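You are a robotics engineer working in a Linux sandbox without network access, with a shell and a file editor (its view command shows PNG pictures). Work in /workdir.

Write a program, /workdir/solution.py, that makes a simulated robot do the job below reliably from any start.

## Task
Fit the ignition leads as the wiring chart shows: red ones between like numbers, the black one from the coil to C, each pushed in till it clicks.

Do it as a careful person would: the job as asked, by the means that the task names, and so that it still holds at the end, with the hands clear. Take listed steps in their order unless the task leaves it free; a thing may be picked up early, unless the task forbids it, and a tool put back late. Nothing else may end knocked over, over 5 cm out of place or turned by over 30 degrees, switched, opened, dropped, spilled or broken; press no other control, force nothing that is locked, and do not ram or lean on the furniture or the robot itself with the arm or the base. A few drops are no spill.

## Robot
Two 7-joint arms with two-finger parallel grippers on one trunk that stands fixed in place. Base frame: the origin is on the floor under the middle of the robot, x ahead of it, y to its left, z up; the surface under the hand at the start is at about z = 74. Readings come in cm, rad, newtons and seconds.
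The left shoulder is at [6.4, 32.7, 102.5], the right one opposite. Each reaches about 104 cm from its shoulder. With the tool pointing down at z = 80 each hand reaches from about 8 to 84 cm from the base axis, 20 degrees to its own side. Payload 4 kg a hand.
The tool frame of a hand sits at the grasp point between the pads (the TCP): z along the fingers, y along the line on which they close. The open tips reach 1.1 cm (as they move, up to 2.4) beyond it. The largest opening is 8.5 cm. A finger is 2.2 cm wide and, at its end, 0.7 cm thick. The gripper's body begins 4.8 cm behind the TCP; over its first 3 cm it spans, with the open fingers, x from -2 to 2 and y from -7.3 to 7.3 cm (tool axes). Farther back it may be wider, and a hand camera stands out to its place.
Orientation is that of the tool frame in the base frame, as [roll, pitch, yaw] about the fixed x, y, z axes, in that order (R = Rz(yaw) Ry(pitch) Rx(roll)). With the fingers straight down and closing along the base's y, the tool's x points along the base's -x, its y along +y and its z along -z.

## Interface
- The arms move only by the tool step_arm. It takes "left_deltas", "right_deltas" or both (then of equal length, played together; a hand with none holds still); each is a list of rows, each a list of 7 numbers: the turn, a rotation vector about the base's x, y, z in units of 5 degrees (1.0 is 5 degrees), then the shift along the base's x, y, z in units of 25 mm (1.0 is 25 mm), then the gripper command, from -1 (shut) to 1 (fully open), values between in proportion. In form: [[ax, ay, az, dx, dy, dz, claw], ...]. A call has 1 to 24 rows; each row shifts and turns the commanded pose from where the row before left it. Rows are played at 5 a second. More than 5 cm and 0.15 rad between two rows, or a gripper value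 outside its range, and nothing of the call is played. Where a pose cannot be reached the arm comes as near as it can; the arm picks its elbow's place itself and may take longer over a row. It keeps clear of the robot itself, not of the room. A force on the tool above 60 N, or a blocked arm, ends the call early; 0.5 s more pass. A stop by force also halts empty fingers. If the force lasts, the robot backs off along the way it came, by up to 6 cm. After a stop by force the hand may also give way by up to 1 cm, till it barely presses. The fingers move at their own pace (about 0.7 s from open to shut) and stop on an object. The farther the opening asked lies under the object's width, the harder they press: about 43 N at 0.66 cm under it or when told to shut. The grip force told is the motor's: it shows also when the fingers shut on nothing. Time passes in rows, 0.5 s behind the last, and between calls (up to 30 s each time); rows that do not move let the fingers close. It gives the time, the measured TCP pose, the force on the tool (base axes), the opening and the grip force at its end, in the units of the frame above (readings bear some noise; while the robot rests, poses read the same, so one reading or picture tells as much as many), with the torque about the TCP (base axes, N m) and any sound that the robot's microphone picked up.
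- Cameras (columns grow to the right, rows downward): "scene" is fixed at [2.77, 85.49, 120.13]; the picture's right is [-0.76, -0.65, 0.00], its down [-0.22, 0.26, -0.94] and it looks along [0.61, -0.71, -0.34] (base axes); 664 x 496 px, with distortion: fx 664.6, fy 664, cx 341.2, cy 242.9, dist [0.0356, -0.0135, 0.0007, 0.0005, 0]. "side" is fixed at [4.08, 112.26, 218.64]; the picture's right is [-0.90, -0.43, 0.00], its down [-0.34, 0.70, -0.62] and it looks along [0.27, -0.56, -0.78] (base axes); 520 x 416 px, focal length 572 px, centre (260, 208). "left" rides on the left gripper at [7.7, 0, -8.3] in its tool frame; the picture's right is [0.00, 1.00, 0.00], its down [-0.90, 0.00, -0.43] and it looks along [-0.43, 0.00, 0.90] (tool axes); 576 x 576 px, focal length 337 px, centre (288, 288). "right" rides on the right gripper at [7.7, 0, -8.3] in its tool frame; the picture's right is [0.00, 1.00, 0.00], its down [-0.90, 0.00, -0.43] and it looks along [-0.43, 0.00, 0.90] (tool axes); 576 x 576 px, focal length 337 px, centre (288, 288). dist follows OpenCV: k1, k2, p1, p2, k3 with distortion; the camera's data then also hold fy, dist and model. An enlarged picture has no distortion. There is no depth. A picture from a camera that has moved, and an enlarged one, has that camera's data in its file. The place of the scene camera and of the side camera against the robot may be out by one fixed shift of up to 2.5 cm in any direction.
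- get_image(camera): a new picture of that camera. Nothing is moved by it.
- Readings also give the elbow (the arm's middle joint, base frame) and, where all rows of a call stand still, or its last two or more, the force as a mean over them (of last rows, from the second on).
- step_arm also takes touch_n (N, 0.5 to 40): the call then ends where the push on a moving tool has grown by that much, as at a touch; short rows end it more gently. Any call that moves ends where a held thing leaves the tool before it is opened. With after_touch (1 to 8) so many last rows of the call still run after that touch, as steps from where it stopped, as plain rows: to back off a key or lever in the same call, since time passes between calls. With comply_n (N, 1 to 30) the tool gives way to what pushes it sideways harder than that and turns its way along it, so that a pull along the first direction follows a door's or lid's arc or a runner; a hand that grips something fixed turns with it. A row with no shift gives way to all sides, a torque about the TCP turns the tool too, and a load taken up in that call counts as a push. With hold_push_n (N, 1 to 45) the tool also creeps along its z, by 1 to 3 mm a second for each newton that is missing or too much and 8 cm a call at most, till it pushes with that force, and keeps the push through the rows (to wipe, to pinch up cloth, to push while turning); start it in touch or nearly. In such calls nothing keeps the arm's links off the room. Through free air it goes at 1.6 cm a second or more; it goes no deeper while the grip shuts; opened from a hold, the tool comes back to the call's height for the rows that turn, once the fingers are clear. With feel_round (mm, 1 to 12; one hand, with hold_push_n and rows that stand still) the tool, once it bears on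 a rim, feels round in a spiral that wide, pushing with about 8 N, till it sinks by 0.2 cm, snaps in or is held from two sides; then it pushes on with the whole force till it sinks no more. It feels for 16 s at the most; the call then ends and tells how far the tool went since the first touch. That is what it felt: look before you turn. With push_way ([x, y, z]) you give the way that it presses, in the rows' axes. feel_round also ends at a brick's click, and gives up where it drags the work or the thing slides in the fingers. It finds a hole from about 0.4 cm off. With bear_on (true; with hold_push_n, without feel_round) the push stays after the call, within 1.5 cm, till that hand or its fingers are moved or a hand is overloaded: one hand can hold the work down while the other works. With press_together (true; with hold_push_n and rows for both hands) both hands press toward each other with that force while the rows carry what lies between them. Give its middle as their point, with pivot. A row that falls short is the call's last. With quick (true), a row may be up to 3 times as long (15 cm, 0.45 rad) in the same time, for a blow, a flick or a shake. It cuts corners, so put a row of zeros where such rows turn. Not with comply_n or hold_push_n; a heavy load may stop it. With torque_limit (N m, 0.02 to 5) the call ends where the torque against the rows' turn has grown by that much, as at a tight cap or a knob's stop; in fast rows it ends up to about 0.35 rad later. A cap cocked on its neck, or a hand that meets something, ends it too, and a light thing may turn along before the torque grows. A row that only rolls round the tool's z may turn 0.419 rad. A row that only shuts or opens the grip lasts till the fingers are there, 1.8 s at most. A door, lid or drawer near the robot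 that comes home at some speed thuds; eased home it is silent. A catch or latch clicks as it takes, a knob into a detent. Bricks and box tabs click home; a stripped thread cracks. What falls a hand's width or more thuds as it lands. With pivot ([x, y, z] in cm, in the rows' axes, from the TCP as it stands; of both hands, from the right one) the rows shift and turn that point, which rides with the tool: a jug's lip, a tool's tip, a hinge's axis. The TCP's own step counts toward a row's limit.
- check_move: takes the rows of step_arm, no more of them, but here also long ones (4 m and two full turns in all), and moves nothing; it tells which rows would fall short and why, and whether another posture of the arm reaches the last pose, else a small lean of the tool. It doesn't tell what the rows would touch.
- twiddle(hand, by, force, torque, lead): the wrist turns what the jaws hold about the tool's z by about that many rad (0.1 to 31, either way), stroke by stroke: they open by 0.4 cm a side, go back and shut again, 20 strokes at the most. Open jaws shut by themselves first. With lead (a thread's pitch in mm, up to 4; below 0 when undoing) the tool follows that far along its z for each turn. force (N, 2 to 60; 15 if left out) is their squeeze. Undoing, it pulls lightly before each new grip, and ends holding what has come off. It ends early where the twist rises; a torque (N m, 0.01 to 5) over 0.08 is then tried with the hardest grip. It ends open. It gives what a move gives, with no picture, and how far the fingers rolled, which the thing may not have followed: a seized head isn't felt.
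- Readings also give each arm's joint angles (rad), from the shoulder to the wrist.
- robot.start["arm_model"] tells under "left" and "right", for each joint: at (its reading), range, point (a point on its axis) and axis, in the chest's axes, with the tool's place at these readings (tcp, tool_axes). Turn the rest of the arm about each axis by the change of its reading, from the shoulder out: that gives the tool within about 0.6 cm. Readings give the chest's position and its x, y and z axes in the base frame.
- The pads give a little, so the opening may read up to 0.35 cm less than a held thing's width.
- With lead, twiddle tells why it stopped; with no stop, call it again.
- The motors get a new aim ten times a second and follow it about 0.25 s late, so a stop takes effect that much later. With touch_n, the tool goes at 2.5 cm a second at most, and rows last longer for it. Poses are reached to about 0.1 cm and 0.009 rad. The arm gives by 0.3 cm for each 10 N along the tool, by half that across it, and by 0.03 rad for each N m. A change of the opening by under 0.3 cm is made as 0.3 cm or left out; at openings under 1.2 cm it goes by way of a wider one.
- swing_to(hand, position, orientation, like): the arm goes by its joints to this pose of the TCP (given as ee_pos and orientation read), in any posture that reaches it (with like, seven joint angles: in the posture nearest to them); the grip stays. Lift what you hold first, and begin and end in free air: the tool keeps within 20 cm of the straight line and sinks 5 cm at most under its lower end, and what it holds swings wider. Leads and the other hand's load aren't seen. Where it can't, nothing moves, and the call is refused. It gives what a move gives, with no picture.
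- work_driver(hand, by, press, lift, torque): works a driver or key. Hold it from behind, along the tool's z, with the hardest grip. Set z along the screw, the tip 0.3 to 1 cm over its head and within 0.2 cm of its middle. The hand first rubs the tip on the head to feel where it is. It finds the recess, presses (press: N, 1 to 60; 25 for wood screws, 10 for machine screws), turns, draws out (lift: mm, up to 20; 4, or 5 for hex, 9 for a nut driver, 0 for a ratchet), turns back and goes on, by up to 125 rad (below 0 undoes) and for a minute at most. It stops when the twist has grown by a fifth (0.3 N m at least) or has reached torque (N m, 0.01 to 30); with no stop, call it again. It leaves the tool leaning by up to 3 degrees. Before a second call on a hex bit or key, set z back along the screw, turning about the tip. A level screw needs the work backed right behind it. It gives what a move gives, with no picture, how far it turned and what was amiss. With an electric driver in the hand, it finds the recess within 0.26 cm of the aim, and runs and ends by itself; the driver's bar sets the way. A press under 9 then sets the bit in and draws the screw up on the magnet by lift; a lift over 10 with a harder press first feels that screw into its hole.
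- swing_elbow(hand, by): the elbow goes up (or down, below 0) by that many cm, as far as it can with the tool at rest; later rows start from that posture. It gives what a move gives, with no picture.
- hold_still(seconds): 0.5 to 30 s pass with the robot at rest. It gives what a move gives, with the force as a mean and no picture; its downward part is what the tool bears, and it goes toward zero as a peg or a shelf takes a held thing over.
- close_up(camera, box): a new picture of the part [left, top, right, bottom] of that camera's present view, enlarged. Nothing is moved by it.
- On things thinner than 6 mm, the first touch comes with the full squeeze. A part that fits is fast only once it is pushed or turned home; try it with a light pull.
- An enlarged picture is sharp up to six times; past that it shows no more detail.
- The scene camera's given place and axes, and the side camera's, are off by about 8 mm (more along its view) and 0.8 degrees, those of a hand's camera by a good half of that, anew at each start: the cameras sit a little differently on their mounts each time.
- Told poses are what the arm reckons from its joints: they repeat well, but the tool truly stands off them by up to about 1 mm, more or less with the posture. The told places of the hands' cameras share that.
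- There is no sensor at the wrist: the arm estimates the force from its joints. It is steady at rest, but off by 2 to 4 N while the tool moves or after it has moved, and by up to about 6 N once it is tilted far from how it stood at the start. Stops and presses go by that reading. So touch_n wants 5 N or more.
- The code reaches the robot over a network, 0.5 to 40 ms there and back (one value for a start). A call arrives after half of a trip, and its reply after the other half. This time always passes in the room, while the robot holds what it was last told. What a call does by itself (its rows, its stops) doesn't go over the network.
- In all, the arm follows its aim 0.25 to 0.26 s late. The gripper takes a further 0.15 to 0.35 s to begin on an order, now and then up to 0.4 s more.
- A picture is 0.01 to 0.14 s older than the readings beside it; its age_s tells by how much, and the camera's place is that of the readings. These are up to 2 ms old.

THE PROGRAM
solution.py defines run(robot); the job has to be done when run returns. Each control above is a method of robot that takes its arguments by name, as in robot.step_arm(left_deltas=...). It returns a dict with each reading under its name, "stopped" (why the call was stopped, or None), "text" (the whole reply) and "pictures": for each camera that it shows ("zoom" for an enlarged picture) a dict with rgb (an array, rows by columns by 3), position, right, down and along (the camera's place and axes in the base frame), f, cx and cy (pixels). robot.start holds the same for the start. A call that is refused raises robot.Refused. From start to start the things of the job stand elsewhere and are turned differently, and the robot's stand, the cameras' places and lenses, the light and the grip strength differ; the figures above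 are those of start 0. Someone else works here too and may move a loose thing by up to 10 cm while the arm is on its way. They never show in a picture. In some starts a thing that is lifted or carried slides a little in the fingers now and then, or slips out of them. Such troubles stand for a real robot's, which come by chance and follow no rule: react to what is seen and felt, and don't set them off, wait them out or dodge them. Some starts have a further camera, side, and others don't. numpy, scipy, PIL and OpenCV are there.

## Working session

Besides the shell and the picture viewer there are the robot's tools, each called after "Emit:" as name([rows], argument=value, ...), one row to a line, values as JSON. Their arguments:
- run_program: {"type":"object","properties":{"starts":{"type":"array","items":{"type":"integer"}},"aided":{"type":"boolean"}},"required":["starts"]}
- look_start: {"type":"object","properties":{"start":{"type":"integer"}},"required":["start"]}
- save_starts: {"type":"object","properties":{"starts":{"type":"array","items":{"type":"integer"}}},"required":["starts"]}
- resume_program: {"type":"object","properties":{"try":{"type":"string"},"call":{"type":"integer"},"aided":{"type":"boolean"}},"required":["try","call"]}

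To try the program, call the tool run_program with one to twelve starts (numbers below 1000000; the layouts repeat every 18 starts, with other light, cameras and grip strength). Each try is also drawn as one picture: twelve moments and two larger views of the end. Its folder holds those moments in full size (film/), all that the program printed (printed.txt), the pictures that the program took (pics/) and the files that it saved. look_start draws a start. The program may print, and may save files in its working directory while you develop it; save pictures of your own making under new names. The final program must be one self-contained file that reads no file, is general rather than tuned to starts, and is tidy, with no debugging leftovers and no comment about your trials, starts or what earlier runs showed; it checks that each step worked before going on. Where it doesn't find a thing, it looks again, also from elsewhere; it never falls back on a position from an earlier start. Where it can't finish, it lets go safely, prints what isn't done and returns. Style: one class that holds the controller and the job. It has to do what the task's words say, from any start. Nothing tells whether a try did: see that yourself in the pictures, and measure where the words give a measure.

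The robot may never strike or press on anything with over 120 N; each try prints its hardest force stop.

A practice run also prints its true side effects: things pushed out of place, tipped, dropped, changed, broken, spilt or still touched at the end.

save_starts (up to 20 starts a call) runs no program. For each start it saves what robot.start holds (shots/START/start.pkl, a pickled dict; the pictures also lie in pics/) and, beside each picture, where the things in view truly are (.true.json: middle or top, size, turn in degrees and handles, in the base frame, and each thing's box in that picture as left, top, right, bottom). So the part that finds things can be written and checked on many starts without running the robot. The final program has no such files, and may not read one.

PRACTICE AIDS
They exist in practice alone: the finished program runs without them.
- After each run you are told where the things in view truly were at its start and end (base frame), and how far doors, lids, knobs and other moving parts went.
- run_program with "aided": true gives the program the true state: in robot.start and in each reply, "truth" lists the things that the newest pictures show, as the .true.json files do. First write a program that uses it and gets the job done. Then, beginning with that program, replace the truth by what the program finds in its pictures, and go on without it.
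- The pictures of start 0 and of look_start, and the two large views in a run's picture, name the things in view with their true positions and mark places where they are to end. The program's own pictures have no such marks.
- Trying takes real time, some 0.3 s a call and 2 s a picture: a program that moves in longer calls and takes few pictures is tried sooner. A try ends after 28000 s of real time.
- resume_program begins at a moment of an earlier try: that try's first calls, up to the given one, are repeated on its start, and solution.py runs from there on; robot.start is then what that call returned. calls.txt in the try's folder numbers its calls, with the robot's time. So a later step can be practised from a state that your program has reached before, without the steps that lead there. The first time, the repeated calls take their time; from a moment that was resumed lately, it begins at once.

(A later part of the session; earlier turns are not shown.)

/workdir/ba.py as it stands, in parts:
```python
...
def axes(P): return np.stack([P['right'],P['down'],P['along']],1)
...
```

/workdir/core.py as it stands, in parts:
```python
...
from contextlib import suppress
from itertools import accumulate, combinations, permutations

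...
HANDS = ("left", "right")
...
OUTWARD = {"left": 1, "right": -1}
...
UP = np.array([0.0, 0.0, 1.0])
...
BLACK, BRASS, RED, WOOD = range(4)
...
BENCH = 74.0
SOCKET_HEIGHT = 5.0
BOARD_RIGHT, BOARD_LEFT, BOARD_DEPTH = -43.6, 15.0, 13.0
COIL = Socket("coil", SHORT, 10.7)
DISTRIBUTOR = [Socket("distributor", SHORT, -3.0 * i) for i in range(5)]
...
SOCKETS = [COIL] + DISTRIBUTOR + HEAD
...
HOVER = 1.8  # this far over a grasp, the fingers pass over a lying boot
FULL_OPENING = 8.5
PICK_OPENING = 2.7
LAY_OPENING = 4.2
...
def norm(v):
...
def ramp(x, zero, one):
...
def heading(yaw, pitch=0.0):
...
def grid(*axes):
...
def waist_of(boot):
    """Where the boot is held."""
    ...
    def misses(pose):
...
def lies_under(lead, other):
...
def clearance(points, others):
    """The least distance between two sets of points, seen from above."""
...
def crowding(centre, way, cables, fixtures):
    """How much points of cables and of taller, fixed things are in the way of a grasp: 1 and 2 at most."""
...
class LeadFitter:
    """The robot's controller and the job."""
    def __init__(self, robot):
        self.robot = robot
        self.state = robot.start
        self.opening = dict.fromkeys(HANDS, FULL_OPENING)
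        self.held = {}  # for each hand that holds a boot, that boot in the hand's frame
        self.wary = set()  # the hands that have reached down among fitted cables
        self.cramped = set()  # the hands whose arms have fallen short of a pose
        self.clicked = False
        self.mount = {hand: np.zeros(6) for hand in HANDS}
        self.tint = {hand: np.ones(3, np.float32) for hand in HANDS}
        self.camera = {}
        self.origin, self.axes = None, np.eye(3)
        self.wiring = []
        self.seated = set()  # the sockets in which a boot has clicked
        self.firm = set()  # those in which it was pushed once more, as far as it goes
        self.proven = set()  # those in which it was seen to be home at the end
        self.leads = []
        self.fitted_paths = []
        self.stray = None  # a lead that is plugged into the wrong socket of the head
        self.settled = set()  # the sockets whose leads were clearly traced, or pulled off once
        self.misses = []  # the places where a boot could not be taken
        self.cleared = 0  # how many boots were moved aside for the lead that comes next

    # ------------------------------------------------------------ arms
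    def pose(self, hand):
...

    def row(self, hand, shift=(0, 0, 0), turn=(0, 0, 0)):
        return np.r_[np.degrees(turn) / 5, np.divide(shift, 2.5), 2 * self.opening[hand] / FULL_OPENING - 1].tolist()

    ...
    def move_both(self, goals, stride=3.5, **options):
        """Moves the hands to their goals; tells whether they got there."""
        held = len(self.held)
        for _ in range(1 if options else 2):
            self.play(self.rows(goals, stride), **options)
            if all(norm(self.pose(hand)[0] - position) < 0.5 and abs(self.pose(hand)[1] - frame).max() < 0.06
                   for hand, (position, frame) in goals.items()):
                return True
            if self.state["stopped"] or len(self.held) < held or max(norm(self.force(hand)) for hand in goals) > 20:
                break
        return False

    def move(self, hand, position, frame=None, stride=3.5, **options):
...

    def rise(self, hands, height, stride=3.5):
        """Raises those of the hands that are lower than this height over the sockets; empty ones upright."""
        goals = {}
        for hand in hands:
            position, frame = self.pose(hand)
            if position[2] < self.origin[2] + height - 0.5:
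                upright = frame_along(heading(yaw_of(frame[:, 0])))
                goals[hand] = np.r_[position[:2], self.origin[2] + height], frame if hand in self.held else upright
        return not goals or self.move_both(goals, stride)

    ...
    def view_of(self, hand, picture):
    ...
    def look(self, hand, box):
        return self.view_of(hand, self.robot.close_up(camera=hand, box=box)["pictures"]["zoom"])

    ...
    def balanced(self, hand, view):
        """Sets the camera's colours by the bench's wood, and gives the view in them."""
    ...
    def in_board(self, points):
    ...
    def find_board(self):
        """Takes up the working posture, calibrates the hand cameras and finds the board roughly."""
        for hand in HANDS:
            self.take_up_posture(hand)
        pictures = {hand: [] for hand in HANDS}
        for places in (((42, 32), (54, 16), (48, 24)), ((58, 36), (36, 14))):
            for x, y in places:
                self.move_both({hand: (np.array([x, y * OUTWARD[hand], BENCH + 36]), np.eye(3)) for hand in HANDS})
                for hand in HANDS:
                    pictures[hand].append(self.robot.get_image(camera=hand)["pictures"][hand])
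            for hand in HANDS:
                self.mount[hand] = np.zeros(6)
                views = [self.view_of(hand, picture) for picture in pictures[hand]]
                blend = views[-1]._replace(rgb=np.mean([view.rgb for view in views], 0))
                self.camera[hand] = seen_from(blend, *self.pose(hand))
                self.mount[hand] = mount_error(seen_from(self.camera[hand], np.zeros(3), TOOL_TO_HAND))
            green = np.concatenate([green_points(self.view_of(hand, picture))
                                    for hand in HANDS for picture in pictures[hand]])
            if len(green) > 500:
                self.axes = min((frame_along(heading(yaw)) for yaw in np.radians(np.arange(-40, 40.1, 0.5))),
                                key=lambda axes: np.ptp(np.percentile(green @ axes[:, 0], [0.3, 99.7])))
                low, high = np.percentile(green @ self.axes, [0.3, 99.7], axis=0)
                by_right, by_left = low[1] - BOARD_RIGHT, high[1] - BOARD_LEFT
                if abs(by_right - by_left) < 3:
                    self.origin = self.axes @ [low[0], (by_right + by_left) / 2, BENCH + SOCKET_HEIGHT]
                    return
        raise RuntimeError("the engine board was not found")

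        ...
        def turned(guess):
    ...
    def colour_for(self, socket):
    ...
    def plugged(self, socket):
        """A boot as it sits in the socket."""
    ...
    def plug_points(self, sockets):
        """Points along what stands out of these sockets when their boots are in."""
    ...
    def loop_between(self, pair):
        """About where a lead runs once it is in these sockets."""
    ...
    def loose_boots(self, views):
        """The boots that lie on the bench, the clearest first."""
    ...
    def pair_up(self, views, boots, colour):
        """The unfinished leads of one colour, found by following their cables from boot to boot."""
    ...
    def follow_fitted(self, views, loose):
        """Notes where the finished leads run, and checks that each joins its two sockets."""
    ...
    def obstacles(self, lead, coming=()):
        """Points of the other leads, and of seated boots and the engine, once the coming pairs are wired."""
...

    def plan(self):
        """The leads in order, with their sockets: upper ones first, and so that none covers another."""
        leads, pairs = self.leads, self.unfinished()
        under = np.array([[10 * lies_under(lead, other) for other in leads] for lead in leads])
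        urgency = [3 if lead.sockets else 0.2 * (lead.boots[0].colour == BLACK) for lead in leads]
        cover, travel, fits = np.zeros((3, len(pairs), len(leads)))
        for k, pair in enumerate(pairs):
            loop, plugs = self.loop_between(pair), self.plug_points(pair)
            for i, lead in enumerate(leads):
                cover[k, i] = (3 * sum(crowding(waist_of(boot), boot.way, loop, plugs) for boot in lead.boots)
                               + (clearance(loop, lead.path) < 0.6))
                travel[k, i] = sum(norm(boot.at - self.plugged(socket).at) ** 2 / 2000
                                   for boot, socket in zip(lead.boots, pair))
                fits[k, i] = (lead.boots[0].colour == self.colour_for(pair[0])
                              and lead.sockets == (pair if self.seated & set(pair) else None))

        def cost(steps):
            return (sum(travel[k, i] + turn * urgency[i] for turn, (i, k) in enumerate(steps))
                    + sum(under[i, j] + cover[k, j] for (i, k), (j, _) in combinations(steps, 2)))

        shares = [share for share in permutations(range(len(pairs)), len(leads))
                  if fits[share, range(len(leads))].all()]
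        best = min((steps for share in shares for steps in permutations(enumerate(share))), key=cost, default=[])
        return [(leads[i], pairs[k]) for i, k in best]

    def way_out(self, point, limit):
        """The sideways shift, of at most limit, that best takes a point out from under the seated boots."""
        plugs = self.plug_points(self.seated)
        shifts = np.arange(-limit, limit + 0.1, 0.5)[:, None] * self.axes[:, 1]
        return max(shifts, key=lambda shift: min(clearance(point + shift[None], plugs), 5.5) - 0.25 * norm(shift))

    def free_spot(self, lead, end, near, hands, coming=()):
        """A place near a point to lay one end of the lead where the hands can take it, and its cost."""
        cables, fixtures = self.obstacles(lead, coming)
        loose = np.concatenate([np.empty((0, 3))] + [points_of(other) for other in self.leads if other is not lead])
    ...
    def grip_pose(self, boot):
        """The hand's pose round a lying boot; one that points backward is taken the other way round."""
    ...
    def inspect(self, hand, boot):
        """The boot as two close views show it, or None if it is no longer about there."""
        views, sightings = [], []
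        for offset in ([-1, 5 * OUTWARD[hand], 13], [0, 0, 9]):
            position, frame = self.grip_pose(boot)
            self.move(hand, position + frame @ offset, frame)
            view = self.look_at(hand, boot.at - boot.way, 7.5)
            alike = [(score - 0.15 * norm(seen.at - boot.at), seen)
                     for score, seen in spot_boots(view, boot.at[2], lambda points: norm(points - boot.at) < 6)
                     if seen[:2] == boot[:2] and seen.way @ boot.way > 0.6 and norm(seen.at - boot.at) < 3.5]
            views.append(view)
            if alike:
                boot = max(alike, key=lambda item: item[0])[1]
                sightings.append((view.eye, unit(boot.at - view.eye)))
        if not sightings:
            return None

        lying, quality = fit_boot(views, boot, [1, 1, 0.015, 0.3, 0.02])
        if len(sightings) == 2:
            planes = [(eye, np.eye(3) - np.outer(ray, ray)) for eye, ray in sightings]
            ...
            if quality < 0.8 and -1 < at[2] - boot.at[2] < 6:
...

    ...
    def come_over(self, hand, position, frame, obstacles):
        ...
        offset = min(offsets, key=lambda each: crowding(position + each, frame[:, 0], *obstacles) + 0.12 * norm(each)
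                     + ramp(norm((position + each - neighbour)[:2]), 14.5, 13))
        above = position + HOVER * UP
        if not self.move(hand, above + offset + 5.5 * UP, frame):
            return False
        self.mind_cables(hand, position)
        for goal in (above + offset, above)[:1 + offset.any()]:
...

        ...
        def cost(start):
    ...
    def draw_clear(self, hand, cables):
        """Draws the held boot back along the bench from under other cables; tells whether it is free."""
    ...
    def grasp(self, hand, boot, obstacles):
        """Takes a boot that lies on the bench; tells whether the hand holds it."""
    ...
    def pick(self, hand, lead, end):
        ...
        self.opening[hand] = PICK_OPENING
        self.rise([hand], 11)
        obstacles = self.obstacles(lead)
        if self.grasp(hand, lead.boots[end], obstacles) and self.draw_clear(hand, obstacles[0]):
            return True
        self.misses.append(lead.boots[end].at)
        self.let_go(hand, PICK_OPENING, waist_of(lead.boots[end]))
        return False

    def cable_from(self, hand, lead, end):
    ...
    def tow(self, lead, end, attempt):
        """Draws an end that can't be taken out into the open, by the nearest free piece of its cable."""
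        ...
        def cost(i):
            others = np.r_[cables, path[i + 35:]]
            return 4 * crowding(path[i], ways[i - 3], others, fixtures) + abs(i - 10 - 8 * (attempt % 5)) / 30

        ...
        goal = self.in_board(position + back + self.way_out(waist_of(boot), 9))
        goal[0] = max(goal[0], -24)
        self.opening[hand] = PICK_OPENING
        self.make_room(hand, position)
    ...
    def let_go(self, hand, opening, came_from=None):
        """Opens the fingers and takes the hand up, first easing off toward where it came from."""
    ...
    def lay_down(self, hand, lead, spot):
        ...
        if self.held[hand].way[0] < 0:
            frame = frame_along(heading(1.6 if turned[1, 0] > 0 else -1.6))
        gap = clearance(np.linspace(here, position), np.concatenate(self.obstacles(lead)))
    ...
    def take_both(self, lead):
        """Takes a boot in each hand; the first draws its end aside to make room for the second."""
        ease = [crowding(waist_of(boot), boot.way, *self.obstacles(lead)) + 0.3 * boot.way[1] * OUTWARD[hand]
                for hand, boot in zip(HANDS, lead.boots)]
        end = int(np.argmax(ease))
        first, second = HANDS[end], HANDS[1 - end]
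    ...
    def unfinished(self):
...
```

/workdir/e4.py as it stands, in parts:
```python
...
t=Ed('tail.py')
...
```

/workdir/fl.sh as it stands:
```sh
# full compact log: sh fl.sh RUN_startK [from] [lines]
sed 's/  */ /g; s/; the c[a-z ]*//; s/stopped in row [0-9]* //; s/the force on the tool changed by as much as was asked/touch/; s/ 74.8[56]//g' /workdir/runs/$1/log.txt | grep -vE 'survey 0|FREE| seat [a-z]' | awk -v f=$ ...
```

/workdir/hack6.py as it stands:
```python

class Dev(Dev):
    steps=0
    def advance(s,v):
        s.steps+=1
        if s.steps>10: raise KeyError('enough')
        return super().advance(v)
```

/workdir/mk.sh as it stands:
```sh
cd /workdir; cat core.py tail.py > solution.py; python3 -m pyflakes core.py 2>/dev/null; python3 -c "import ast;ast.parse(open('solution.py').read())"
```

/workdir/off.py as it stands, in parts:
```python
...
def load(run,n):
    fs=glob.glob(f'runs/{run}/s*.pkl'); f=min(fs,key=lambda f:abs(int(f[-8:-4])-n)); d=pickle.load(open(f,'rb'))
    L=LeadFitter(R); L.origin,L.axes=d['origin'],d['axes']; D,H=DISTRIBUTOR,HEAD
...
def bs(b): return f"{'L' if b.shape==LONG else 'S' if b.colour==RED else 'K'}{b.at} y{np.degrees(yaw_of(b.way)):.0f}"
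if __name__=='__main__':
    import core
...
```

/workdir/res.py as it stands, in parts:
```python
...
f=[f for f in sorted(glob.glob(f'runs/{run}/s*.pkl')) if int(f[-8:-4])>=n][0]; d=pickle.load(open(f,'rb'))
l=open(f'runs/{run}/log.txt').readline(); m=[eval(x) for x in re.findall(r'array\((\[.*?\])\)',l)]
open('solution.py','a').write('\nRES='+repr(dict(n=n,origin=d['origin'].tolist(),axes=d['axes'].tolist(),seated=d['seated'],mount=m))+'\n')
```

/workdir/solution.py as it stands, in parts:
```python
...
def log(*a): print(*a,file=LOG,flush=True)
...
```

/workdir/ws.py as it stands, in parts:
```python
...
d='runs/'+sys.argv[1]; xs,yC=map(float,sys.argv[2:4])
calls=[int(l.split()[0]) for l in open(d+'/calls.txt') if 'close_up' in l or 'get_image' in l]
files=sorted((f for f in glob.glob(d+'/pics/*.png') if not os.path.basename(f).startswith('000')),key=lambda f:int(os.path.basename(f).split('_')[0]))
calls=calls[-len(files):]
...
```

View /workdir/my/v.png

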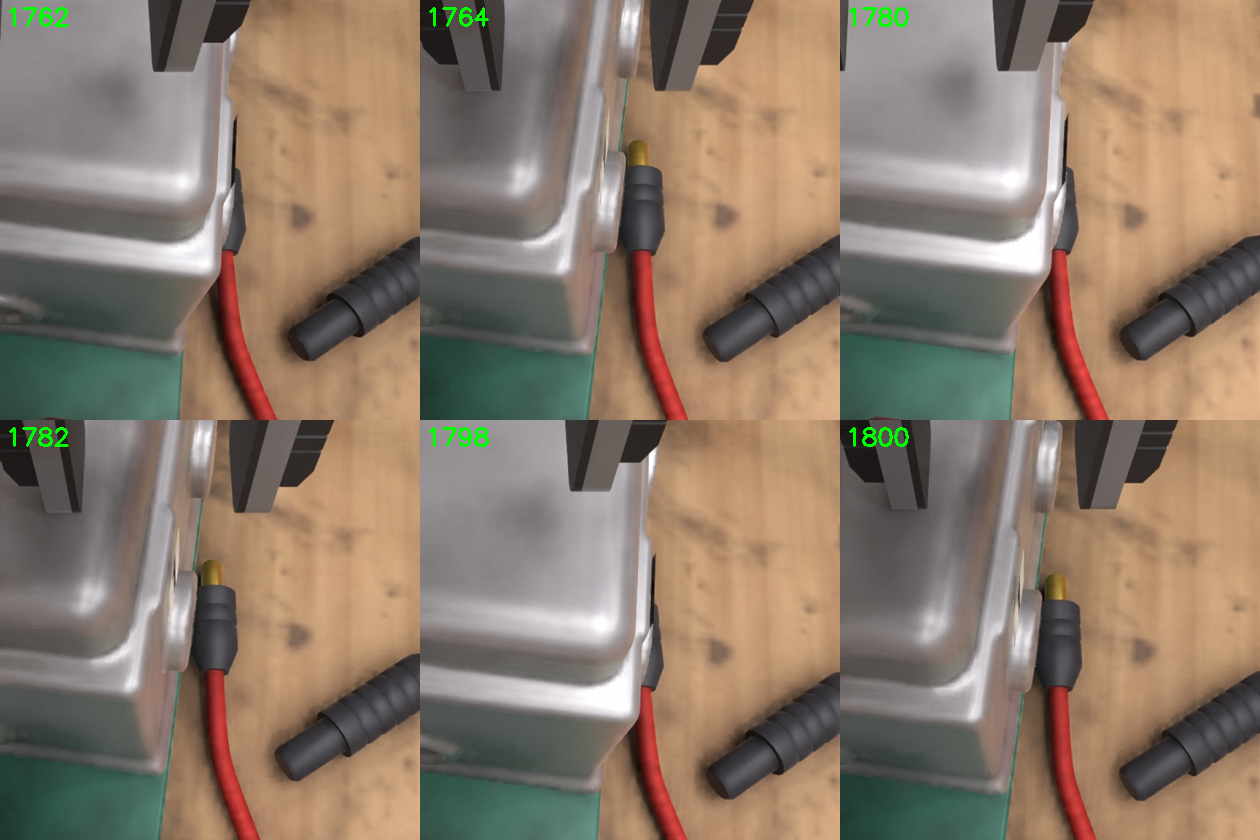

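```bash
cd /workdir && cat > res2.py <<'E'
# python3 res2.py DEVRUN_startK call y,y,..  -> resume state for a non-dev run, board and mounts from a dev run of the same start
import sys,re,glob,pickle
run,n=sys.argv[1],int(sys.argv[2])
d=pickle.load(open(sorted(glob.glob(f'runs/{run}/s*.pkl'))[0],'rb'))
l=open(f'runs/{run}/log.txt').readline(); m=[eval(x) for x in re.findall(r'array\((\[.*?\])\)',l)]
import core
ys=[k.y for k in core.SOCKETS if str(abs(round(k.y))) in sys.argv[3].split(',')]
open('solution.py','a').write('\nRES='+repr(dict(n=n,origin=d['origin'].tolist(),axes=d['axes'].tolist(),seated=ys,mount=m))+'\n')
E
sh mk.sh; sed 's/>10/>4/' hack6.py >> solution.py; python3 res2.py 037_start301 1750 11,0,9,38,6,32
```

```text
(no output)
```

Emit:
resume_program(try="036_start301", call=1750, aided=true)

```text
start 301: the program ran to its end; ended at 2246 s after 78 calls; force stops 0; side effects: none; picture: runs/038_start301/film.png
truly, at the start (base frame, cm): coil lead middle [26.8, 43.5, 74.4]; short black lead boot middle [37.6, 44.8, 74.8], turned -114.0 degrees; short black lead boot middle [33.0, 34.6, 74.8], turned -114.0 degrees; plug lead middle [27.6, 17.4, 74.4]; short red lead boot middle [40.5, 17.1, 74.8], turned -116.0 degrees; long red lead boot middle [35.2, 7.2, 74.8], turned -116.0 degrees; plug lead middle [33.0, -5.4, 74.4]; short red lead boot middle [45.1, -1.6, 74.8], turned -98.0 degrees; long red lead boot middle [43.5, -12.7, 74.8], turned -97.0 degrees; plug lead middle [26.2, -5.8, 74.6]; short red lead boot middle [38.9, -6.3, 74.8], turned -117.0 degrees; long red lead boot middle [33.7, -16.2, 74.8], turned -117.0 degrees; plug lead middle [26.6, -21.7, 74.4]; short red lead boot middle [39.5, -21.5, 74.8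], turned -113.0 degrees; long red lead boot middle [34.6, -31.6, 74.8], turned -113.0 degrees; wiring chart middle [80.4, 4.3, 87.3], turned -90.0 degrees
truly, at the end (base frame, cm): coil lead middle [39.4, 27.3, 78.2]; short black lead boot middle [48.6, 32.5, 79.0], turned -91.0 degrees; short black lead boot middle [48.6, 21.9, 79.0], turned -92.0 degrees; plug lead middle [38.7, 2.6, 77.7]; short red lead boot middle [48.6, 15.8, 79.0], turned -89.0 degrees; long red lead boot middle [48.2, -10.5, 79.0], turned -91.0 degrees; plug lead middle [33.9, 19.5, 74.8]; short red lead boot middle [43.1, 13.2, 74.8], turned -164.0 degrees; long red lead boot middle [37.8, 14.9, 74.8], turned -47.0 degrees; plug lead middle [40.2, -1.0, 78.5]; short red lead boot middle [48.6, 12.8, 78.9], turned -93.0 degrees; long red lead boot middle [48.1, -16.5, 79.0], turned -91.0 degrees; plug lead middle [26.6, -21.7, 74.4]; short red lead boot middle [39.5, -21.5, 74.8], turned -113.0 degrees; long red lead boot middle [34.6, -31.6, 74.8], turned -113.0 degrees; wiring chart middle [80.4, 4.3, 87.3], turned -90.0 degrees
CRASH
```

```bash
cd /workdir && sh fl.sh 038_start301 100 60 | grep -vE 'grip ok|File|\^|push ok'
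```

```text
[1761 t2161] plan d3 h20 S[49.36 -1.39] y-83 p0 L[44.86 3.32] y38 p0 crowd [2. 0.] under 0.0
 [1761 t2161] TOW S[49.36 -1.39] y-83 p0 0
[1800 t2207] survey 1 boots 4 leads 1 seated 6 J [-1.3 0.6 -1.8 1.5 -2.6 -1.7 -0.5] [ 0. 0.5 -1.2 1.3 -2.7 -1.7 -1.1]
[1809 t2212] survey 2 boots 4 leads 2 seated 6 J [-0.5 0.3 -1.5 1.5 -2.9 -1.6 -1. ] [-1.2 0.4 -2. 1.7 -2.7 -1.7 -0.8]
[1809 t2212] plan d3 h20 S[47.66 7.49] y-68 p0 L[39.66 11.12] y38 p0 crowd [2. 1.] under 0.0
 [1809 t2212] TOW S[47.66 7.49] y-68 p0 0
Traceback (most recent call last):
KeyError: 'enough'

[1828 t2246] END seated 6 proven 0
```

```bash
cd /workdir && cat > off2.py <<'E'
# offline planner on a non-dev run's surveys
import sys,cv2,glob,os,json,re
from off import *
def load2(run,devrun,call,seated):
    d='runs/'+run
    calls=[int(l.split()[0]) for l in open(d+'/calls.txt') if 'close_up' in l or 'get_image' in l]
    files=sorted((f for f in glob.glob(d+'/pics/*.png') if not os.path.basename(f).startswith('000')),key=lambda f:int(os.path.basename(f).split('_')[0]))
    L,_,_=load(devrun,0); l=open(f'runs/{devrun}/log.txt').readline(); m=[eval(x) for x in re.findall(r'array\((\[.*?\])\)',l)]
    vs=[]
    for h,mm,i in zip(HANDS,m,(calls.index(call)-7,calls.index(call)-3)):
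        L.mount[h]=np.array(mm)/[1,1,1,57,57,57]
        j=json.load(open(files[i][:-3]+'json')); T=[cv2.imread(files[i+k]) for k in range(4)]
        j['rgb']=np.vstack([np.hstack(T[:2]),np.hstack(T[2:])])[...,::-1]
        vs.append(L.balanced(h,L.view_of(h,j)))
    L.seated={k for k in SOCKETS if abs(round(k.y)) in seated}
    L.pose=lambda h:(vs[HANDS.index(h)].eye+[7.7,0,-8.3],L.axes)
    return L,vs
if __name__=='__main__':
  prev=[]
  for c in (1759,1777,1795,1813,1831,1903):
    L,vs=load2('036_start301','037_start301',c,[11,0,9,38,6,32]); L.leads=prev
    B=L.loose_boots(vs); L.leads=prev=[l for k in (BLACK,RED) for l in L.pair_up(vs,B,k)]; L.follow_fitted(vs,B)
    print(c,[bs(b) for b in B])
    for l,p in L.plan(): print('   ',p[0].y,[bs(b) for b in l.boots],[round(float(crowding(waist_of(b),b.way,*L.obstacles(l))),2) for b in l.boots])
E
python3 off2.py; diff core.py runs/036_start301/solution.py && echo same; python3 -c "
import numpy as np; print(np.__version__); m=sum(x<2 for x in np.array([1.,1.,5])); print(repr(m),repr(m+(np.float64(2)>1.7)))"
```

```text
1759 ['S[ 40.51 -21.86  74.85] y-22', 'L[ 36.1  -32.1   74.85] y-22', 'L[45.06  3.32 74.85] y38', 'S[49.36 -1.39 74.85] y-83']
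    -3.0 ['S[49.36 -1.39 74.85] y-83', 'L[45.06  3.32 74.85] y38'] [2.0, 0.0]
    -12.0 ['S[ 40.51 -21.86  74.85] y-22', 'L[ 36.1  -32.1   74.85] y-22'] [0.0, 0.0]
1777 ['S[ 40.51 -21.86  74.85] y-22', 'L[ 36.1  -32.1   74.85] y-22', 'L[44.86  3.12 74.85] y38', 'S[49.36 -1.39 74.85] y-83']
    -3.0 ['S[49.36 -1.39 74.85] y-83', 'L[44.86  3.12 74.85] y38'] [2.0, 0.0]
    -12.0 ['S[ 40.51 -21.86  74.85] y-22', 'L[ 36.1  -32.1   74.85] y-22'] [0.0, 0.0]
1795 ['L[ 36.1  -32.1   74.85] y-22', 'S[ 40.51 -21.86  74.85] y-22', 'L[44.86  3.12 74.85] y38', 'S[49.36 -1.39 74.85] y-83']
    -3.0 ['S[49.36 -1.39 74.85] y-83', 'L[44.86  3.12 74.85] y38'] [2.0, 0.0]
    -12.0 ['S[ 40.51 -21.86  74.85] y-22', 'L[ 36.1  -32.1   74.85] y-22'] [0.0, 0.0]
1813 ['S[ 40.51 -21.86  74.85] y-22', 'L[ 36.1  -32.1   74.85] y-22', 'L[44.86  3.12 74.85] y38', 'S[49.36 -1.39 74.85] y-83']
    -3.0 ['S[49.36 -1.39 74.85] y-83', 'L[44.86  3.12 74.85] y38'] [2.0, 0.0]
    -12.0 ['S[ 40.51 -21.86  74.85] y-22', 'L[ 36.1  -32.1   74.85] y-22'] [0.0, 0.0]
1831 ['L[ 36.1  -32.1   74.85] y-22', 'L[44.86  3.12 74.85] y38', 'S[ 40.51 -21.86  74.85] y-22', 'S[49.36 -1.39 74.85] y-83']
    -3.0 ['S[49.36 -1.39 74.85] y-83', 'L[44.86  3.12 74.85] y38'] [2.0, 0.0]
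    -12.0 ['S[ 40.51 -21.86  74.85] y-22', 'L[ 36.1  -32.1   74.85] y-22'] [0.0, 0.0]
1903 ['S[ 40.51 -21.86  74.85] y-22', 'L[44.86  3.12 74.85] y38', 'L[ 36.1  -32.1   74.85] y-22', 'S[49.36 -1.59 74.85] y-83']
    -3.0 ['S[49.36 -1.59 74.85] y-83', 'L[44.86  3.12 74.85] y38'] [2.0, 0.0]
    -12.0 ['S[ 40.51 -21.86  74.85] y-22', 'L[ 36.1  -32.1   74.85] y-22'] [0.0, 0.0]
same
2.3.5
np.int64(2) np.int64(3)
```

```bash
cd /workdir && sed -n 1759,1935p runs/036_start301/calls.txt | awk '{printf "%s", ($4=="close_up"?"C":$4=="step_arm"?"m":$4)}' | sed 's/CCCCCCCC/S\n/g'; echo; python3 - <<'E'
import glob,os,json,numpy as np
np.set_printoptions(precision=2,suppress=True)
d='/workdir/runs/036_start301'
calls=[int(l.split()[0]) for l in open(d+'/calls.txt') if 'close_up' in l or 'get_image' in l]
files=sorted((f for f in glob.glob(d+'/pics/*.png') if not os.path.basename(f).startswith('000')),key=lambda f:int(os.path.basename(f).split('_')[0]))
for c in range(1762,1900,18):
    js=[json.load(open(files[calls.index(k)][:-3]+'json')) for k in (c-3,c,c+2)]; print(c,*[np.array(j['position']) for j in js],np.array(js[1]['along']))
E
ls -la runs/036_start301/printed.txt; grep -n "misses" core.py
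```

```text
CmmCmCmmmmmS
mmCmCmmmmmS
mmCmCmmmmmS
mmCmCmmmmmS
mmCmCmmmmmS
mmCmCmmmmmS
mmCmCmmmmmS
mmCmCmmmmmS
mmCmCmCmmmmmmmmmmmmmmmS
mm
1762 [ 24.82 -11.35 121.17] [53.02  9.58 98.08] [49.07  8.36 95.52] [ 0.06 -0.42 -0.9 ]
1780 [ 24.85 -11.31 121.28] [52.79  9.51 97.83] [48.78  8.38 95.53] [ 0.05 -0.43 -0.9 ]
1798 [ 24.79 -11.25 121.23] [53.1   9.09 97.89] [48.92  7.72 95.53] [ 0.06 -0.43 -0.9 ]
1816 [ 24.78 -11.34 121.17] [52.78  9.68 97.84] [48.97  8.37 95.54] [ 0.06 -0.43 -0.9 ]
1834 [ 24.78 -11.28 121.26] [53.05  9.33 97.86] [49.02  7.92 95.5 ] [ 0.06 -0.43 -0.9 ]
1852 [ 24.8  -11.3  121.22] [52.91  9.59 98.07] [48.69  8.31 95.54] [ 0.06 -0.43 -0.9 ]
1870 [ 24.8  -11.29 121.27] [52.96  9.18 97.8 ] [49.05  7.96 95.54] [ 0.06 -0.43 -0.9 ]
1888 [ 24.75 -11.31 121.26] [52.82  9.57 97.87] [48.86  8.32 95.54] [ 0.06 -0.43 -0.9 ]
-rw-r--r-- 1 agent agent 0 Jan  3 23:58 runs/036_start301/printed.txt
363:    def misses(pose):
381:        pose = least_squares(lambda x: np.r_[soften(misses(x)) * weights / 2, (x - first) / slack], pose).x
382:    return posed(pose), np.mean(weights * (abs(misses(pose)) < 2))
542:        self.misses = []  # the places where a boot could not be taken
734:            misses = [unit((guess[:3] + socket.y * side - position) @ frame - mounts[hand][0]) @ mounts[hand][1] - ray
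736:            return np.r_[soften(np.ravel(misses) / 0.003), guess[4:] / 0.006,
1114:        self.misses.append(lead.boots[end].at)
1443:            misses = sum(norm(place - boot.at) < 2 for place in self.misses)
1444:            if (misses + (crowding(waist_of(boot), boot.way, *self.obstacles(lead)) > 1.7)) % 2:
1445:                self.misses.append(boot.at)
1446:                self.tow(lead, end, misses)
```

```bash
cd /workdir
cat > /tmp/t3.py <<'E'
import sys,glob,os,re; sys.path.insert(0,'/workdir'); os.chdir('/workdir')
from off import *
from collections import Counter,defaultdict
nm=lambda s:s.part[0]+'%d'%abs(round(s.y)); S={nm(s):s for s in SOCKETS}
C=defaultdict(list)
for f in sorted(glob.glob('runs/0*/log.txt')):
    run=f.split('/')[1]; t=open(f).read()
    if int(run[:3])<12 or not t.startswith('board'): continue
    try: L,_,_=load(run,0)
    except Exception: continue
    seated=set()
    for blk in re.split(r'\n(?=\[\d+ t\d+\] survey)',t)[1:]:
        m=re.search(r'\[(\d+) t\d+\] plan (\w+) (\w+) [SK]\[(.*?)\].*?[LK]\[(.*?)\]',blk)
        if not m: continue
        pair=(S[m[2]],S[m[3]]); B=[np.array(x.split(),float) for x in (m[4],m[5])]
        n_ok=blk.count('push ok')
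        if blk.count(' OK ')==2 and 'HACK' not in blk:
            ins=lambda loop,p:cv2.pointPolygonTest(np.r_[loop[:1]+[9,0,0],loop,loop[-1:]+[9,0,0]][:,:2].astype(np.float32),(float(p[0]),float(p[1])),False)>0
            br=wr=0
            for q in seated:
                lp=L.loop_between(q)
                for b,s in zip(B,pair):
                    if ins(lp,b-[2,0,0]): br+=1; wr+=not ins(lp,L.plugged(s).at)
            bad=(n_ok<2 and 'left the tool' not in blk)
            C[min(br,2),min(wr,2)].append((bad,run+':'+m[1]))
        if n_ok==2 or (n_ok==1 and abs(B[0][2]-79)<.3): seated.add(pair)
for k in sorted(C): print('inside,wrap',k,len(C[k]),'bad',[r for b,r in C[k] if b])
E
python3 /tmp/t3.py; python3 - <<'E'
import pickle,glob,numpy as np
d=pickle.load(open(glob.glob('/workdir/shots/*/start.pkl')[0],'rb')); print(np.round(d['arm_model']['left']['range'],2).tolist())
E
```

```text
inside,wrap (0, 0) 132 bad ['012_start10:104', '014_start14:387', '014_start16:96', '015_start18:52', '015_start8:26', '016_start19:102', '016_start23:413', '016_start26:351', '016_start28:127', '016_start31:103', '016_start31:424', '024_start104:105', '025_start113:639', '025_start117:256']
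inside,wrap (1, 0) 32 bad ['016_start19:350', '016_start23:209', '016_start28:185', '021_start104:372', '025_start119:480', '025_start119:730']
inside,wrap (1, 1) 10 bad ['016_start26:103', '016_start31:538', '019_start28:329', '025_start117:363']
inside,wrap (2, 0) 3 bad ['015_start18:341']
inside,wrap (2, 1) 14 bad ['015_start8:225', '016_start31:349', '037_start301:212']
inside,wrap (2, 2) 1 bad []
[[-3.05, 3.05], [-2.2, 2.2], [-3.05, 3.05], [0.03, 2.53], [-3.05, 3.05], [-2.04, 2.04], [-3.05, 3.05]]
```

```bash
cd /workdir && python3 - <<'E'
s=open('core.py').read()
def rep(a,b):
    global s
    assert s.count(a)==1,(s.count(a),a)
    s=s.replace(a,b)
rep('''SOCKET_HEIGHT = 5.0
''','''SOCKET_HEIGHT = 5.0
ENGINE_TOP = 6.5  # over the sockets
''')
rep('''        self.misses = []  # the places where a boot could not be taken
''','''        self.tries = []  # since the last click, where a boot was reached for; thrice, if in vain
        self.tows = []  # and from where one was towed
''')
rep('''    def row(self, hand, shift''','''    def overlap(self, position, frame):
        """How far a hand at this pose has to rise to be clear of the engine."""
        hull = np.concatenate([grid([-x, x], [-y, y], [z]) for x, y, z in HAND_SECTIONS])
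        x, y, z = self.in_board(position + hull @ frame.T).T
        return ENGINE_TOP - z[(x > 0.6) & (y > BOARD_RIGHT + 1) & (y < BOARD_LEFT - 1)].min(initial=ENGINE_TOP)

    def grazes(self, hand, position, frame):
        """Whether the hand may meet the engine on its way to this pose."""
        return self.origin is not None and any(self.overlap(point, frame) > 0.5
                                               for point in np.linspace(self.pose(hand)[0], position, 9)[1:])

    def row(self, hand, shift''')
rep('''FULL_OPENING = 8.5
''','''HAND_SECTIONS = (1.2, 2.4, -2.4), (1.2, 3.8, 2.0), (2.0, 6.5, 4.8)  # half sizes, at heights
FULL_OPENING = 8.5
''')
rep('''        """Moves the hands to their goals; tells whether they got there."""
        held = len(self.held)
''','''        """Moves the hands to their goals, feeling their way near the engine; tells whether they got there."""
        if any(self.grazes(hand, *goal) for hand, goal in goals.items()):
            options.setdefault("touch_n", 15)
        held = len(self.held)
''')
rep('''    def rise(self, hands''','''    def hover(self, hand, position, frame):
        """Moves the hand to this pose, or as much higher as the engine needs; tells whether it got there."""
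        return self.move(hand, position + self.overlap(position, frame) * UP, frame)

    def rise(self, hands''')
rep('''            self.move(hand, position + frame @ offset, frame)
''','''            self.hover(hand, position + frame @ offset, frame)
''')
rep('''                     + ramp(norm((position + each - neighbour)[:2]), 14.5, 13))
        above = position + HOVER * UP
        if not self.move(hand, above + offset + 5.5 * UP, frame):
''','''                     + ramp(norm((position + each - neighbour)[:2]), 14.5, 13)
                     + 3 * (self.overlap(position + each, frame) > 5))
        above = position + HOVER * UP
        if self.overlap(position, frame) > 5 or not self.hover(hand, above + offset + 5.5 * UP, frame):
''')
rep('''        obstacles = self.obstacles(lead)
        if self.grasp(hand, lead.boots[end], obstacles) and self.draw_clear(hand, obstacles[0]):
            return True
        self.misses.append(lead.boots[end].at)
        self.let_go(hand, PICK_OPENING, waist_of(lead.boots[end]))
        return False
''','''        boot, obstacles = lead.boots[end], self.obstacles(lead)
        taken = self.grasp(hand, boot, obstacles) and self.draw_clear(hand, obstacles[0])
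        self.tries += [boot.at] * (1 if taken else 3)
        if not taken:
            self.let_go(hand, PICK_OPENING, waist_of(boot))
        return taken
''')
rep('''abs(i - 10 - 8 * (attempt % 5)) / 30''','''abs(i - 10 - 15 * (attempt % 4)) / 30''')
rep('''        goal[0] = max(goal[0], -24)
''','''        goal[0] = np.clip(goal[0], -24, -7)
''')
rep('''heading(1.6 if turned[1, 0] > 0 else -1.6)''','''heading(2.0 if turned[1, 0] > 0 else -2.0)''')
rep('''            misses = sum(norm(place - boot.at) < 2 for place in self.misses)
            if (misses + (crowding(waist_of(boot), boot.way, *self.obstacles(lead)) > 1.7)) % 2:
                self.misses.append(boot.at)
                self.tow(lead, end, misses)
''','''            tries, tows = (sum(norm(place - boot.at) < 2.5 for place in places) for places in (self.tries, self.tows))
            if tries // 3 + (crowding(waist_of(boot), boot.way, *self.obstacles(lead)) > 1.7) > tows:
                self.tows.append(boot.at)
                self.tow(lead, end, tows)
''')
rep('''                self.cleared = 0
        for end in ends:''','''                self.tries, self.tows, self.cleared = [], [], 0
        for end in ends:''')
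rep('''+ 0.3 * boot.way[1] * OUTWARD[hand]
''','''+ 0.3 * boot.way[1] * OUTWARD[hand]
                - 4 * (self.overlap(self.grip_pose(boot)[0] + 8 * OUTWARD[hand] * self.axes[:, 1], self.axes) > 5)
''')
rep('''        cover, travel, fits = np.zeros((3, len(pairs), len(leads)))
''','''        loops = {pair: self.loop_between(pair) for pair in self.wiring}
        bridged = {pair: [clearance(loop, lead.path) < 0.6 for lead in leads] for pair, loop in loops.items()}

        def hooked(i, pair, bridge):
            """The cost of taking a lead's ends from under a fitted lead back over it."""
            return 2 * bridged[bridge][i] * sum(not bridge[1].y < socket.y < bridge[0].y for socket in pair)

        cover, travel, fits = np.zeros((3, len(pairs), len(leads)))
''')
rep('''            loop, plugs = self.loop_between(pair), self.plug_points(pair)
            for i, lead in enumerate(leads):
                cover[k, i] = (3 * sum(crowding(waist_of(boot), boot.way, loop, plugs) for boot in lead.boots)
                               + (clearance(loop, lead.path) < 0.6))
                travel[k, i] = sum(norm(boot.at - self.plugged(socket).at) ** 2 / 2000
                                   for boot, socket in zip(lead.boots, pair))
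''','''            for i, lead in enumerate(leads):
                cover[k, i] = bridged[pair][i] + 3 * sum(
                    crowding(waist_of(boot), boot.way, loops[pair], self.plug_points(pair)) for boot in lead.boots)
                travel[k, i] = sum(hooked(i, pair, done) for done in self.wiring if done not in pairs) + sum(
                    norm(boot.at - self.plugged(socket).at) ** 2 / 2000 for boot, socket in zip(lead.boots, pair))
''')
rep('''                    + sum(under[i, j] + cover[k, j] for (i, k), (j, _) in combinations(steps, 2)))
''','''                    + sum(under[i, j] + cover[k, j] + hooked(j, pairs[m], pairs[k])
                          for (i, k), (j, m) in combinations(steps, 2)))
''')
open('core.py','w').write(s)
E
awk 'length>120' core.py; cat tl.py | head -20
cat > /tmp/t4.py <<'E'
import sys,glob,os,re,time; sys.path.insert(0,'/workdir'); os.chdir('/workdir')
from off import *
import core_036
seen={}
for f in sorted(glob.glob('runs/0*/s002*.pkl'),reverse=True):
    run=f.split('/')[1]; seen.setdefault(int(run.split('start')[1])%18,run)
for k in sorted(seen):
    L,vs,d=load(seen[k],0); B=L.loose_boots(vs); L.leads=[l for c in (BLACK,RED) for l in L.pair_up(vs,B,c)]
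    out=[]
    for fn in (core_036.LeadFitter.plan,LeadFitter.plan):
        t=time.time(); P=fn(L); t=time.time()-t; br=hk=cr=un=0
        for (a,p),(b,q) in combinations(P,2):
            lp=L.loop_between(p); x=clearance(lp,b.path)<.6; br+=x; hk+=x*sum(not p[1].y<s.y<p[0].y for s in q); cr+=sum(crowding(waist_of(o),o.way,lp,L.plug_points(p)) for o in b.boots); un+=lies_under(a,b)
        out.append(' '.join('%d>%d'%([x is l for x in L.leads].index(True),-p[1].y) for l,p in P)+f' br{br} hk{hk} cr{cr:.1f} un{un:.1f}')
    print(k,out[0],'|',out[1] if out[0]!=out[1] else 'same','%.1fs'%t)
E
python3 /tmp/t4.py
```

```text
import pickle,numpy as np,cv2
from core import *
np.set_printoptions(precision=2,suppress=True,linewidth=200)
def V(d): return View(**d)._replace(rgb=d['rgb'].astype(np.float32))
def bgr(v): return np.ascontiguousarray(np.clip(v.rgb,0,255).astype(np.uint8)[::-1,::-1,::-1])
def tboots(T):
    out=[]
    for t in T:
        if 'boot' in t['name']:
            u=heading(np.radians(t['yaw']+90),np.radians(t['tilt']-90)); sh=LONG if 'long' in t['name'] else SHORT
            out.append(Boot(sh,RED if 'red' in t['name'] else BLACK,np.array(t['centre'])+[0,0,.03]+u*(sh.body-sh.nose)/2,u))
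    return out
def sheet(ims,cols,f='my/v.png'):
    ims=list(ims)
    while len(ims)%cols: ims.append(ims[0]*0)
    cv2.imwrite(f,np.vstack([np.hstack(ims[i:i+cols]) for i in range(0,len(ims),cols)]))
0 2>20 3>26 4>32 0>0 1>38 br2 hk2 cr0.0 un0.0 | 2>32 3>26 4>20 0>0 1>38 br1 hk0 cr1.0 un0.0 0.1s
1 4>38 2>20 0>0 3>26 1>32 br1 hk0 cr0.0 un0.0 | same 0.1s
2 0>0 3>26 4>20 2>32 1>38 br2 hk3 cr0.3 un0.0 | 0>0 3>38 4>20 2>26 1>32 br1 hk0 cr1.9 un0.0 0.1s
3 3>20 1>32 0>0 2>26 4>38 br2 hk1 cr1.2 un0.0 | 3>38 1>20 0>0 2>26 4>32 br1 hk0 cr1.5 un0.0 0.1s
4 0>0 3>20 1>32 2>26 4>38 br2 hk1 cr0.2 un0.0 | same 0.1s
5 0>0 2>32 4>20 3>26 1>38 br2 hk1 cr1.7 un0.0 | 0>0 2>38 4>20 3>26 1>32 br1 hk0 cr2.0 un0.0 0.1s
6 0>0 4>38 2>32 3>20 1>26 br1 hk1 cr1.0 un0.0 | same 0.1s
7 0>0 3>26 1>20 2>38 4>32 br2 hk2 cr1.9 un0.0 | 0>0 3>32 1>20 2>26 4>38 br0 hk0 cr3.2 un0.0 0.1s
8 1>26 2>32 4>20 0>0 3>38 br1 hk2 cr0.0 un0.0 | 1>38 2>26 4>20 0>0 3>32 br1 hk0 cr0.0 un0.0 0.1s
9 3>20 2>26 4>32 0>0 1>38 br0 hk0 cr1.0 un0.4 | same 0.1s
10 2>38 3>20 0>0 1>26 4>32 br1 hk0 cr0.0 un0.1 | same 0.1s
11 0>0 3>32 4>20 2>26 1>38 br2 hk2 cr2.0 un0.0 | 0>0 3>32 4>26 2>20 1>38 br2 hk1 cr2.0 un0.0 0.1s
12 3>38 1>26 2>20 0>0 br0 hk0 cr1.0 un0.0 | same 0.0s
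13 0>0 2>38 3>32 4>20 1>26 br1 hk1 cr1.6 un0.0 | 0>0 2>38 3>26 4>20 1>32 br1 hk0 cr1.6 un0.0 0.1s
14 0>0 3>20 1>32 2>26 4>38 br1 hk1 cr0.5 un0.0 | same 0.1s
15 0>0 4>20 1>26 3>32 2>38 br2 hk3 cr1.0 un0.0 | 0>0 1>38 4>32 3>26 2>20 br2 hk0 cr2.0 un0.0 0.1s
16 3>26 2>32 4>20 0>0 1>38 br1 hk2 cr0.0 un0.0 | 3>38 2>26 4>20 0>0 1>32 br1 hk0 cr1.1 un0.0 0.1s
17 4>20 0>0 3>32 1>26 2>38 br1 hk1 cr1.4 un0.0 | same 0.1s
```

```bash
cd /workdir && python3 - <<'E'
s=open('core.py').read()
a=s.index('    def plan(self):'); b=s.index('    def way_out(')
s=s[:a]+'''    def plan(self):
        """The leads in order, with their sockets: upper ones first, and so that none covers another."""
        leads, pairs = self.leads, self.unfinished()
        under = np.array([[10 * lies_under(lead, other) for other in leads] for lead in leads])
        urgency = [3 if lead.sockets else 0.2 * (lead.boots[0].colour == BLACK) for lead in leads]
        bridged, cover, travel, fits = {}, {}, {}, {}
        for pair in self.wiring:
            loop, plugs = self.loop_between(pair), self.plug_points(pair)
            for i, lead in enumerate(leads):
                bridged[i, pair] = clearance(loop, lead.path) < 0.6
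                cover[i, pair] = 3 * sum(crowding(waist_of(boot), boot.way, loop, plugs) for boot in lead.boots)
                travel[i, pair] = sum(norm(boot.at - self.plugged(socket).at) ** 2 / 2000
                                      for boot, socket in zip(lead.boots, pair))
                fits[i, pair] = (lead.boots[0].colour == self.colour_for(pair[0])
                                 and lead.sockets == (pair if self.seated & set(pair) else None))

        def hindrance(i, pair, fitted):
            """A fitted lead may cover a lead's boots, or bridge it so that its ends have to go back over."""
            outside = sum(not fitted[1].y < socket.y < fitted[0].y for socket in pair)
            return cover[i, fitted] + bridged[i, fitted] * (1 + 0.7 * outside)

        def cost(steps):
            total, done = 0, [pair for pair in self.wiring if pair not in pairs]
            for turn, (i, pair) in enumerate(steps):
                total += travel[i, pair] + turn * urgency[i] + sum(under[i, j] for j, _ in steps[turn:])
                total += sum(hindrance(i, pair, fitted) for fitted in done)
                done.append(pair)
            return total

        shares = [share for share in permutations(pairs, len(leads)) if all(map(fits.get, enumerate(share)))]
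        best = min((steps for share in shares for steps in permutations(enumerate(share))), key=cost, default=[])
        return [(leads[i], pair) for i, pair in best]

'''+s[b:]
s=s.replace("from itertools import accumulate, combinations, permutations","from itertools import accumulate, permutations")
open('core.py','w').write(s)
E
grep -n combinations core.py; sed -i 's/^import core_036/import core_036\nfrom itertools import combinations/' /tmp/t4.py; python3 /tmp/t4.py | grep -v same; sh mk.sh; python3 res2.py 037_start301 320 11,0,9,38
```

```text
0 2>20 3>26 4>32 0>0 1>38 br2 hk2 cr0.0 un0.0 | 4>32 0>0 2>20 3>26 1>38 br2 hk1 cr0.2 un0.0 0.1s
3 3>20 1>32 0>0 2>26 4>38 br2 hk1 cr1.2 un0.0 | 3>38 1>20 0>0 2>26 4>32 br1 hk0 cr1.5 un0.0 0.1s
5 0>0 2>32 4>20 3>26 1>38 br2 hk1 cr1.7 un0.0 | 0>0 2>38 4>20 3>26 1>32 br1 hk0 cr2.0 un0.0 0.1s
7 0>0 3>26 1>20 2>38 4>32 br2 hk2 cr1.9 un0.0 | 0>0 3>26 1>20 2>32 4>38 br1 hk1 cr2.3 un0.0 0.1s
8 1>26 2>32 4>20 0>0 3>38 br1 hk2 cr0.0 un0.0 | 1>38 2>26 4>20 0>0 3>32 br1 hk0 cr0.0 un0.0 0.1s
11 0>0 3>32 4>20 2>26 1>38 br2 hk2 cr2.0 un0.0 | 0>0 3>32 4>26 2>20 1>38 br2 hk1 cr2.0 un0.0 0.1s
13 0>0 2>38 3>32 4>20 1>26 br1 hk1 cr1.6 un0.0 | 0>0 2>38 3>26 4>20 1>32 br1 hk0 cr1.6 un0.0 0.1s
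15 0>0 4>20 1>26 3>32 2>38 br2 hk3 cr1.0 un0.0 | 0>0 1>38 4>26 3>20 2>32 br2 hk2 cr1.0 un0.0 0.1s
```

Emit:
resume_program(try="036_start301", call=320, aided=true)

```text
start 301: the program ran to its end; ended at 1180 s after 694 calls; force stops 0; side effects: none; picture: runs/039_start301/film.png
truly, at the start (base frame, cm): coil lead middle [26.8, 43.5, 74.4]; short black lead boot middle [37.6, 44.8, 74.8], turned -114.0 degrees; short black lead boot middle [33.0, 34.6, 74.8], turned -114.0 degrees; plug lead middle [27.6, 17.4, 74.4]; short red lead boot middle [40.5, 17.1, 74.8], turned -116.0 degrees; long red lead boot middle [35.2, 7.2, 74.8], turned -116.0 degrees; plug lead middle [33.0, -5.4, 74.4]; short red lead boot middle [45.1, -1.6, 74.8], turned -98.0 degrees; long red lead boot middle [43.5, -12.7, 74.8], turned -97.0 degrees; plug lead middle [26.2, -5.8, 74.6]; short red lead boot middle [38.9, -6.3, 74.8], turned -117.0 degrees; long red lead boot middle [33.7, -16.2, 74.8], turned -117.0 degrees; plug lead middle [26.6, -21.7, 74.4]; short red lead boot middle [39.5, -21.5, 74.8], turned -113.0 degrees; long red lead boot middle [34.6, -31.6, 74.8], turned -113.0 degrees; wiring chart middle [80.4, 4.3, 87.3], turned -90.0 degrees
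truly, at the end (base frame, cm): coil lead middle [39.4, 27.2, 78.1]; short black lead boot middle [48.6, 32.5, 79.0], turned -91.0 degrees; short black lead boot middle [48.6, 21.8, 79.0], turned -91.0 degrees; plug lead middle [38.7, 2.8, 77.7]; short red lead boot middle [48.6, 15.7, 79.0], turned -88.0 degrees; long red lead boot middle [48.2, -10.5, 79.0], turned -91.0 degrees; plug lead middle [37.5, 3.2, 80.4]; short red lead boot middle [48.6, 9.8, 79.0], turned -89.0 degrees; long red lead boot middle [48.2, -4.5, 79.0], turned -91.0 degrees; plug lead middle [40.5, -0.6, 78.0]; short red lead boot middle [48.5, 12.8, 78.9], turned -94.0 degrees; long red lead boot middle [48.1, -16.5, 79.0], turned -91.0 degrees; plug lead middle [37.4, 10.1, 77.4]; short red lead boot middle [48.6, 18.8, 79.0], turned -90.0 degrees; long red lead boot middle [48.2, 1.5, 79.0], turned -90.0 degrees; wiring chart middle [80.4, 4.3, 87.3], turned -90.0 degrees
```

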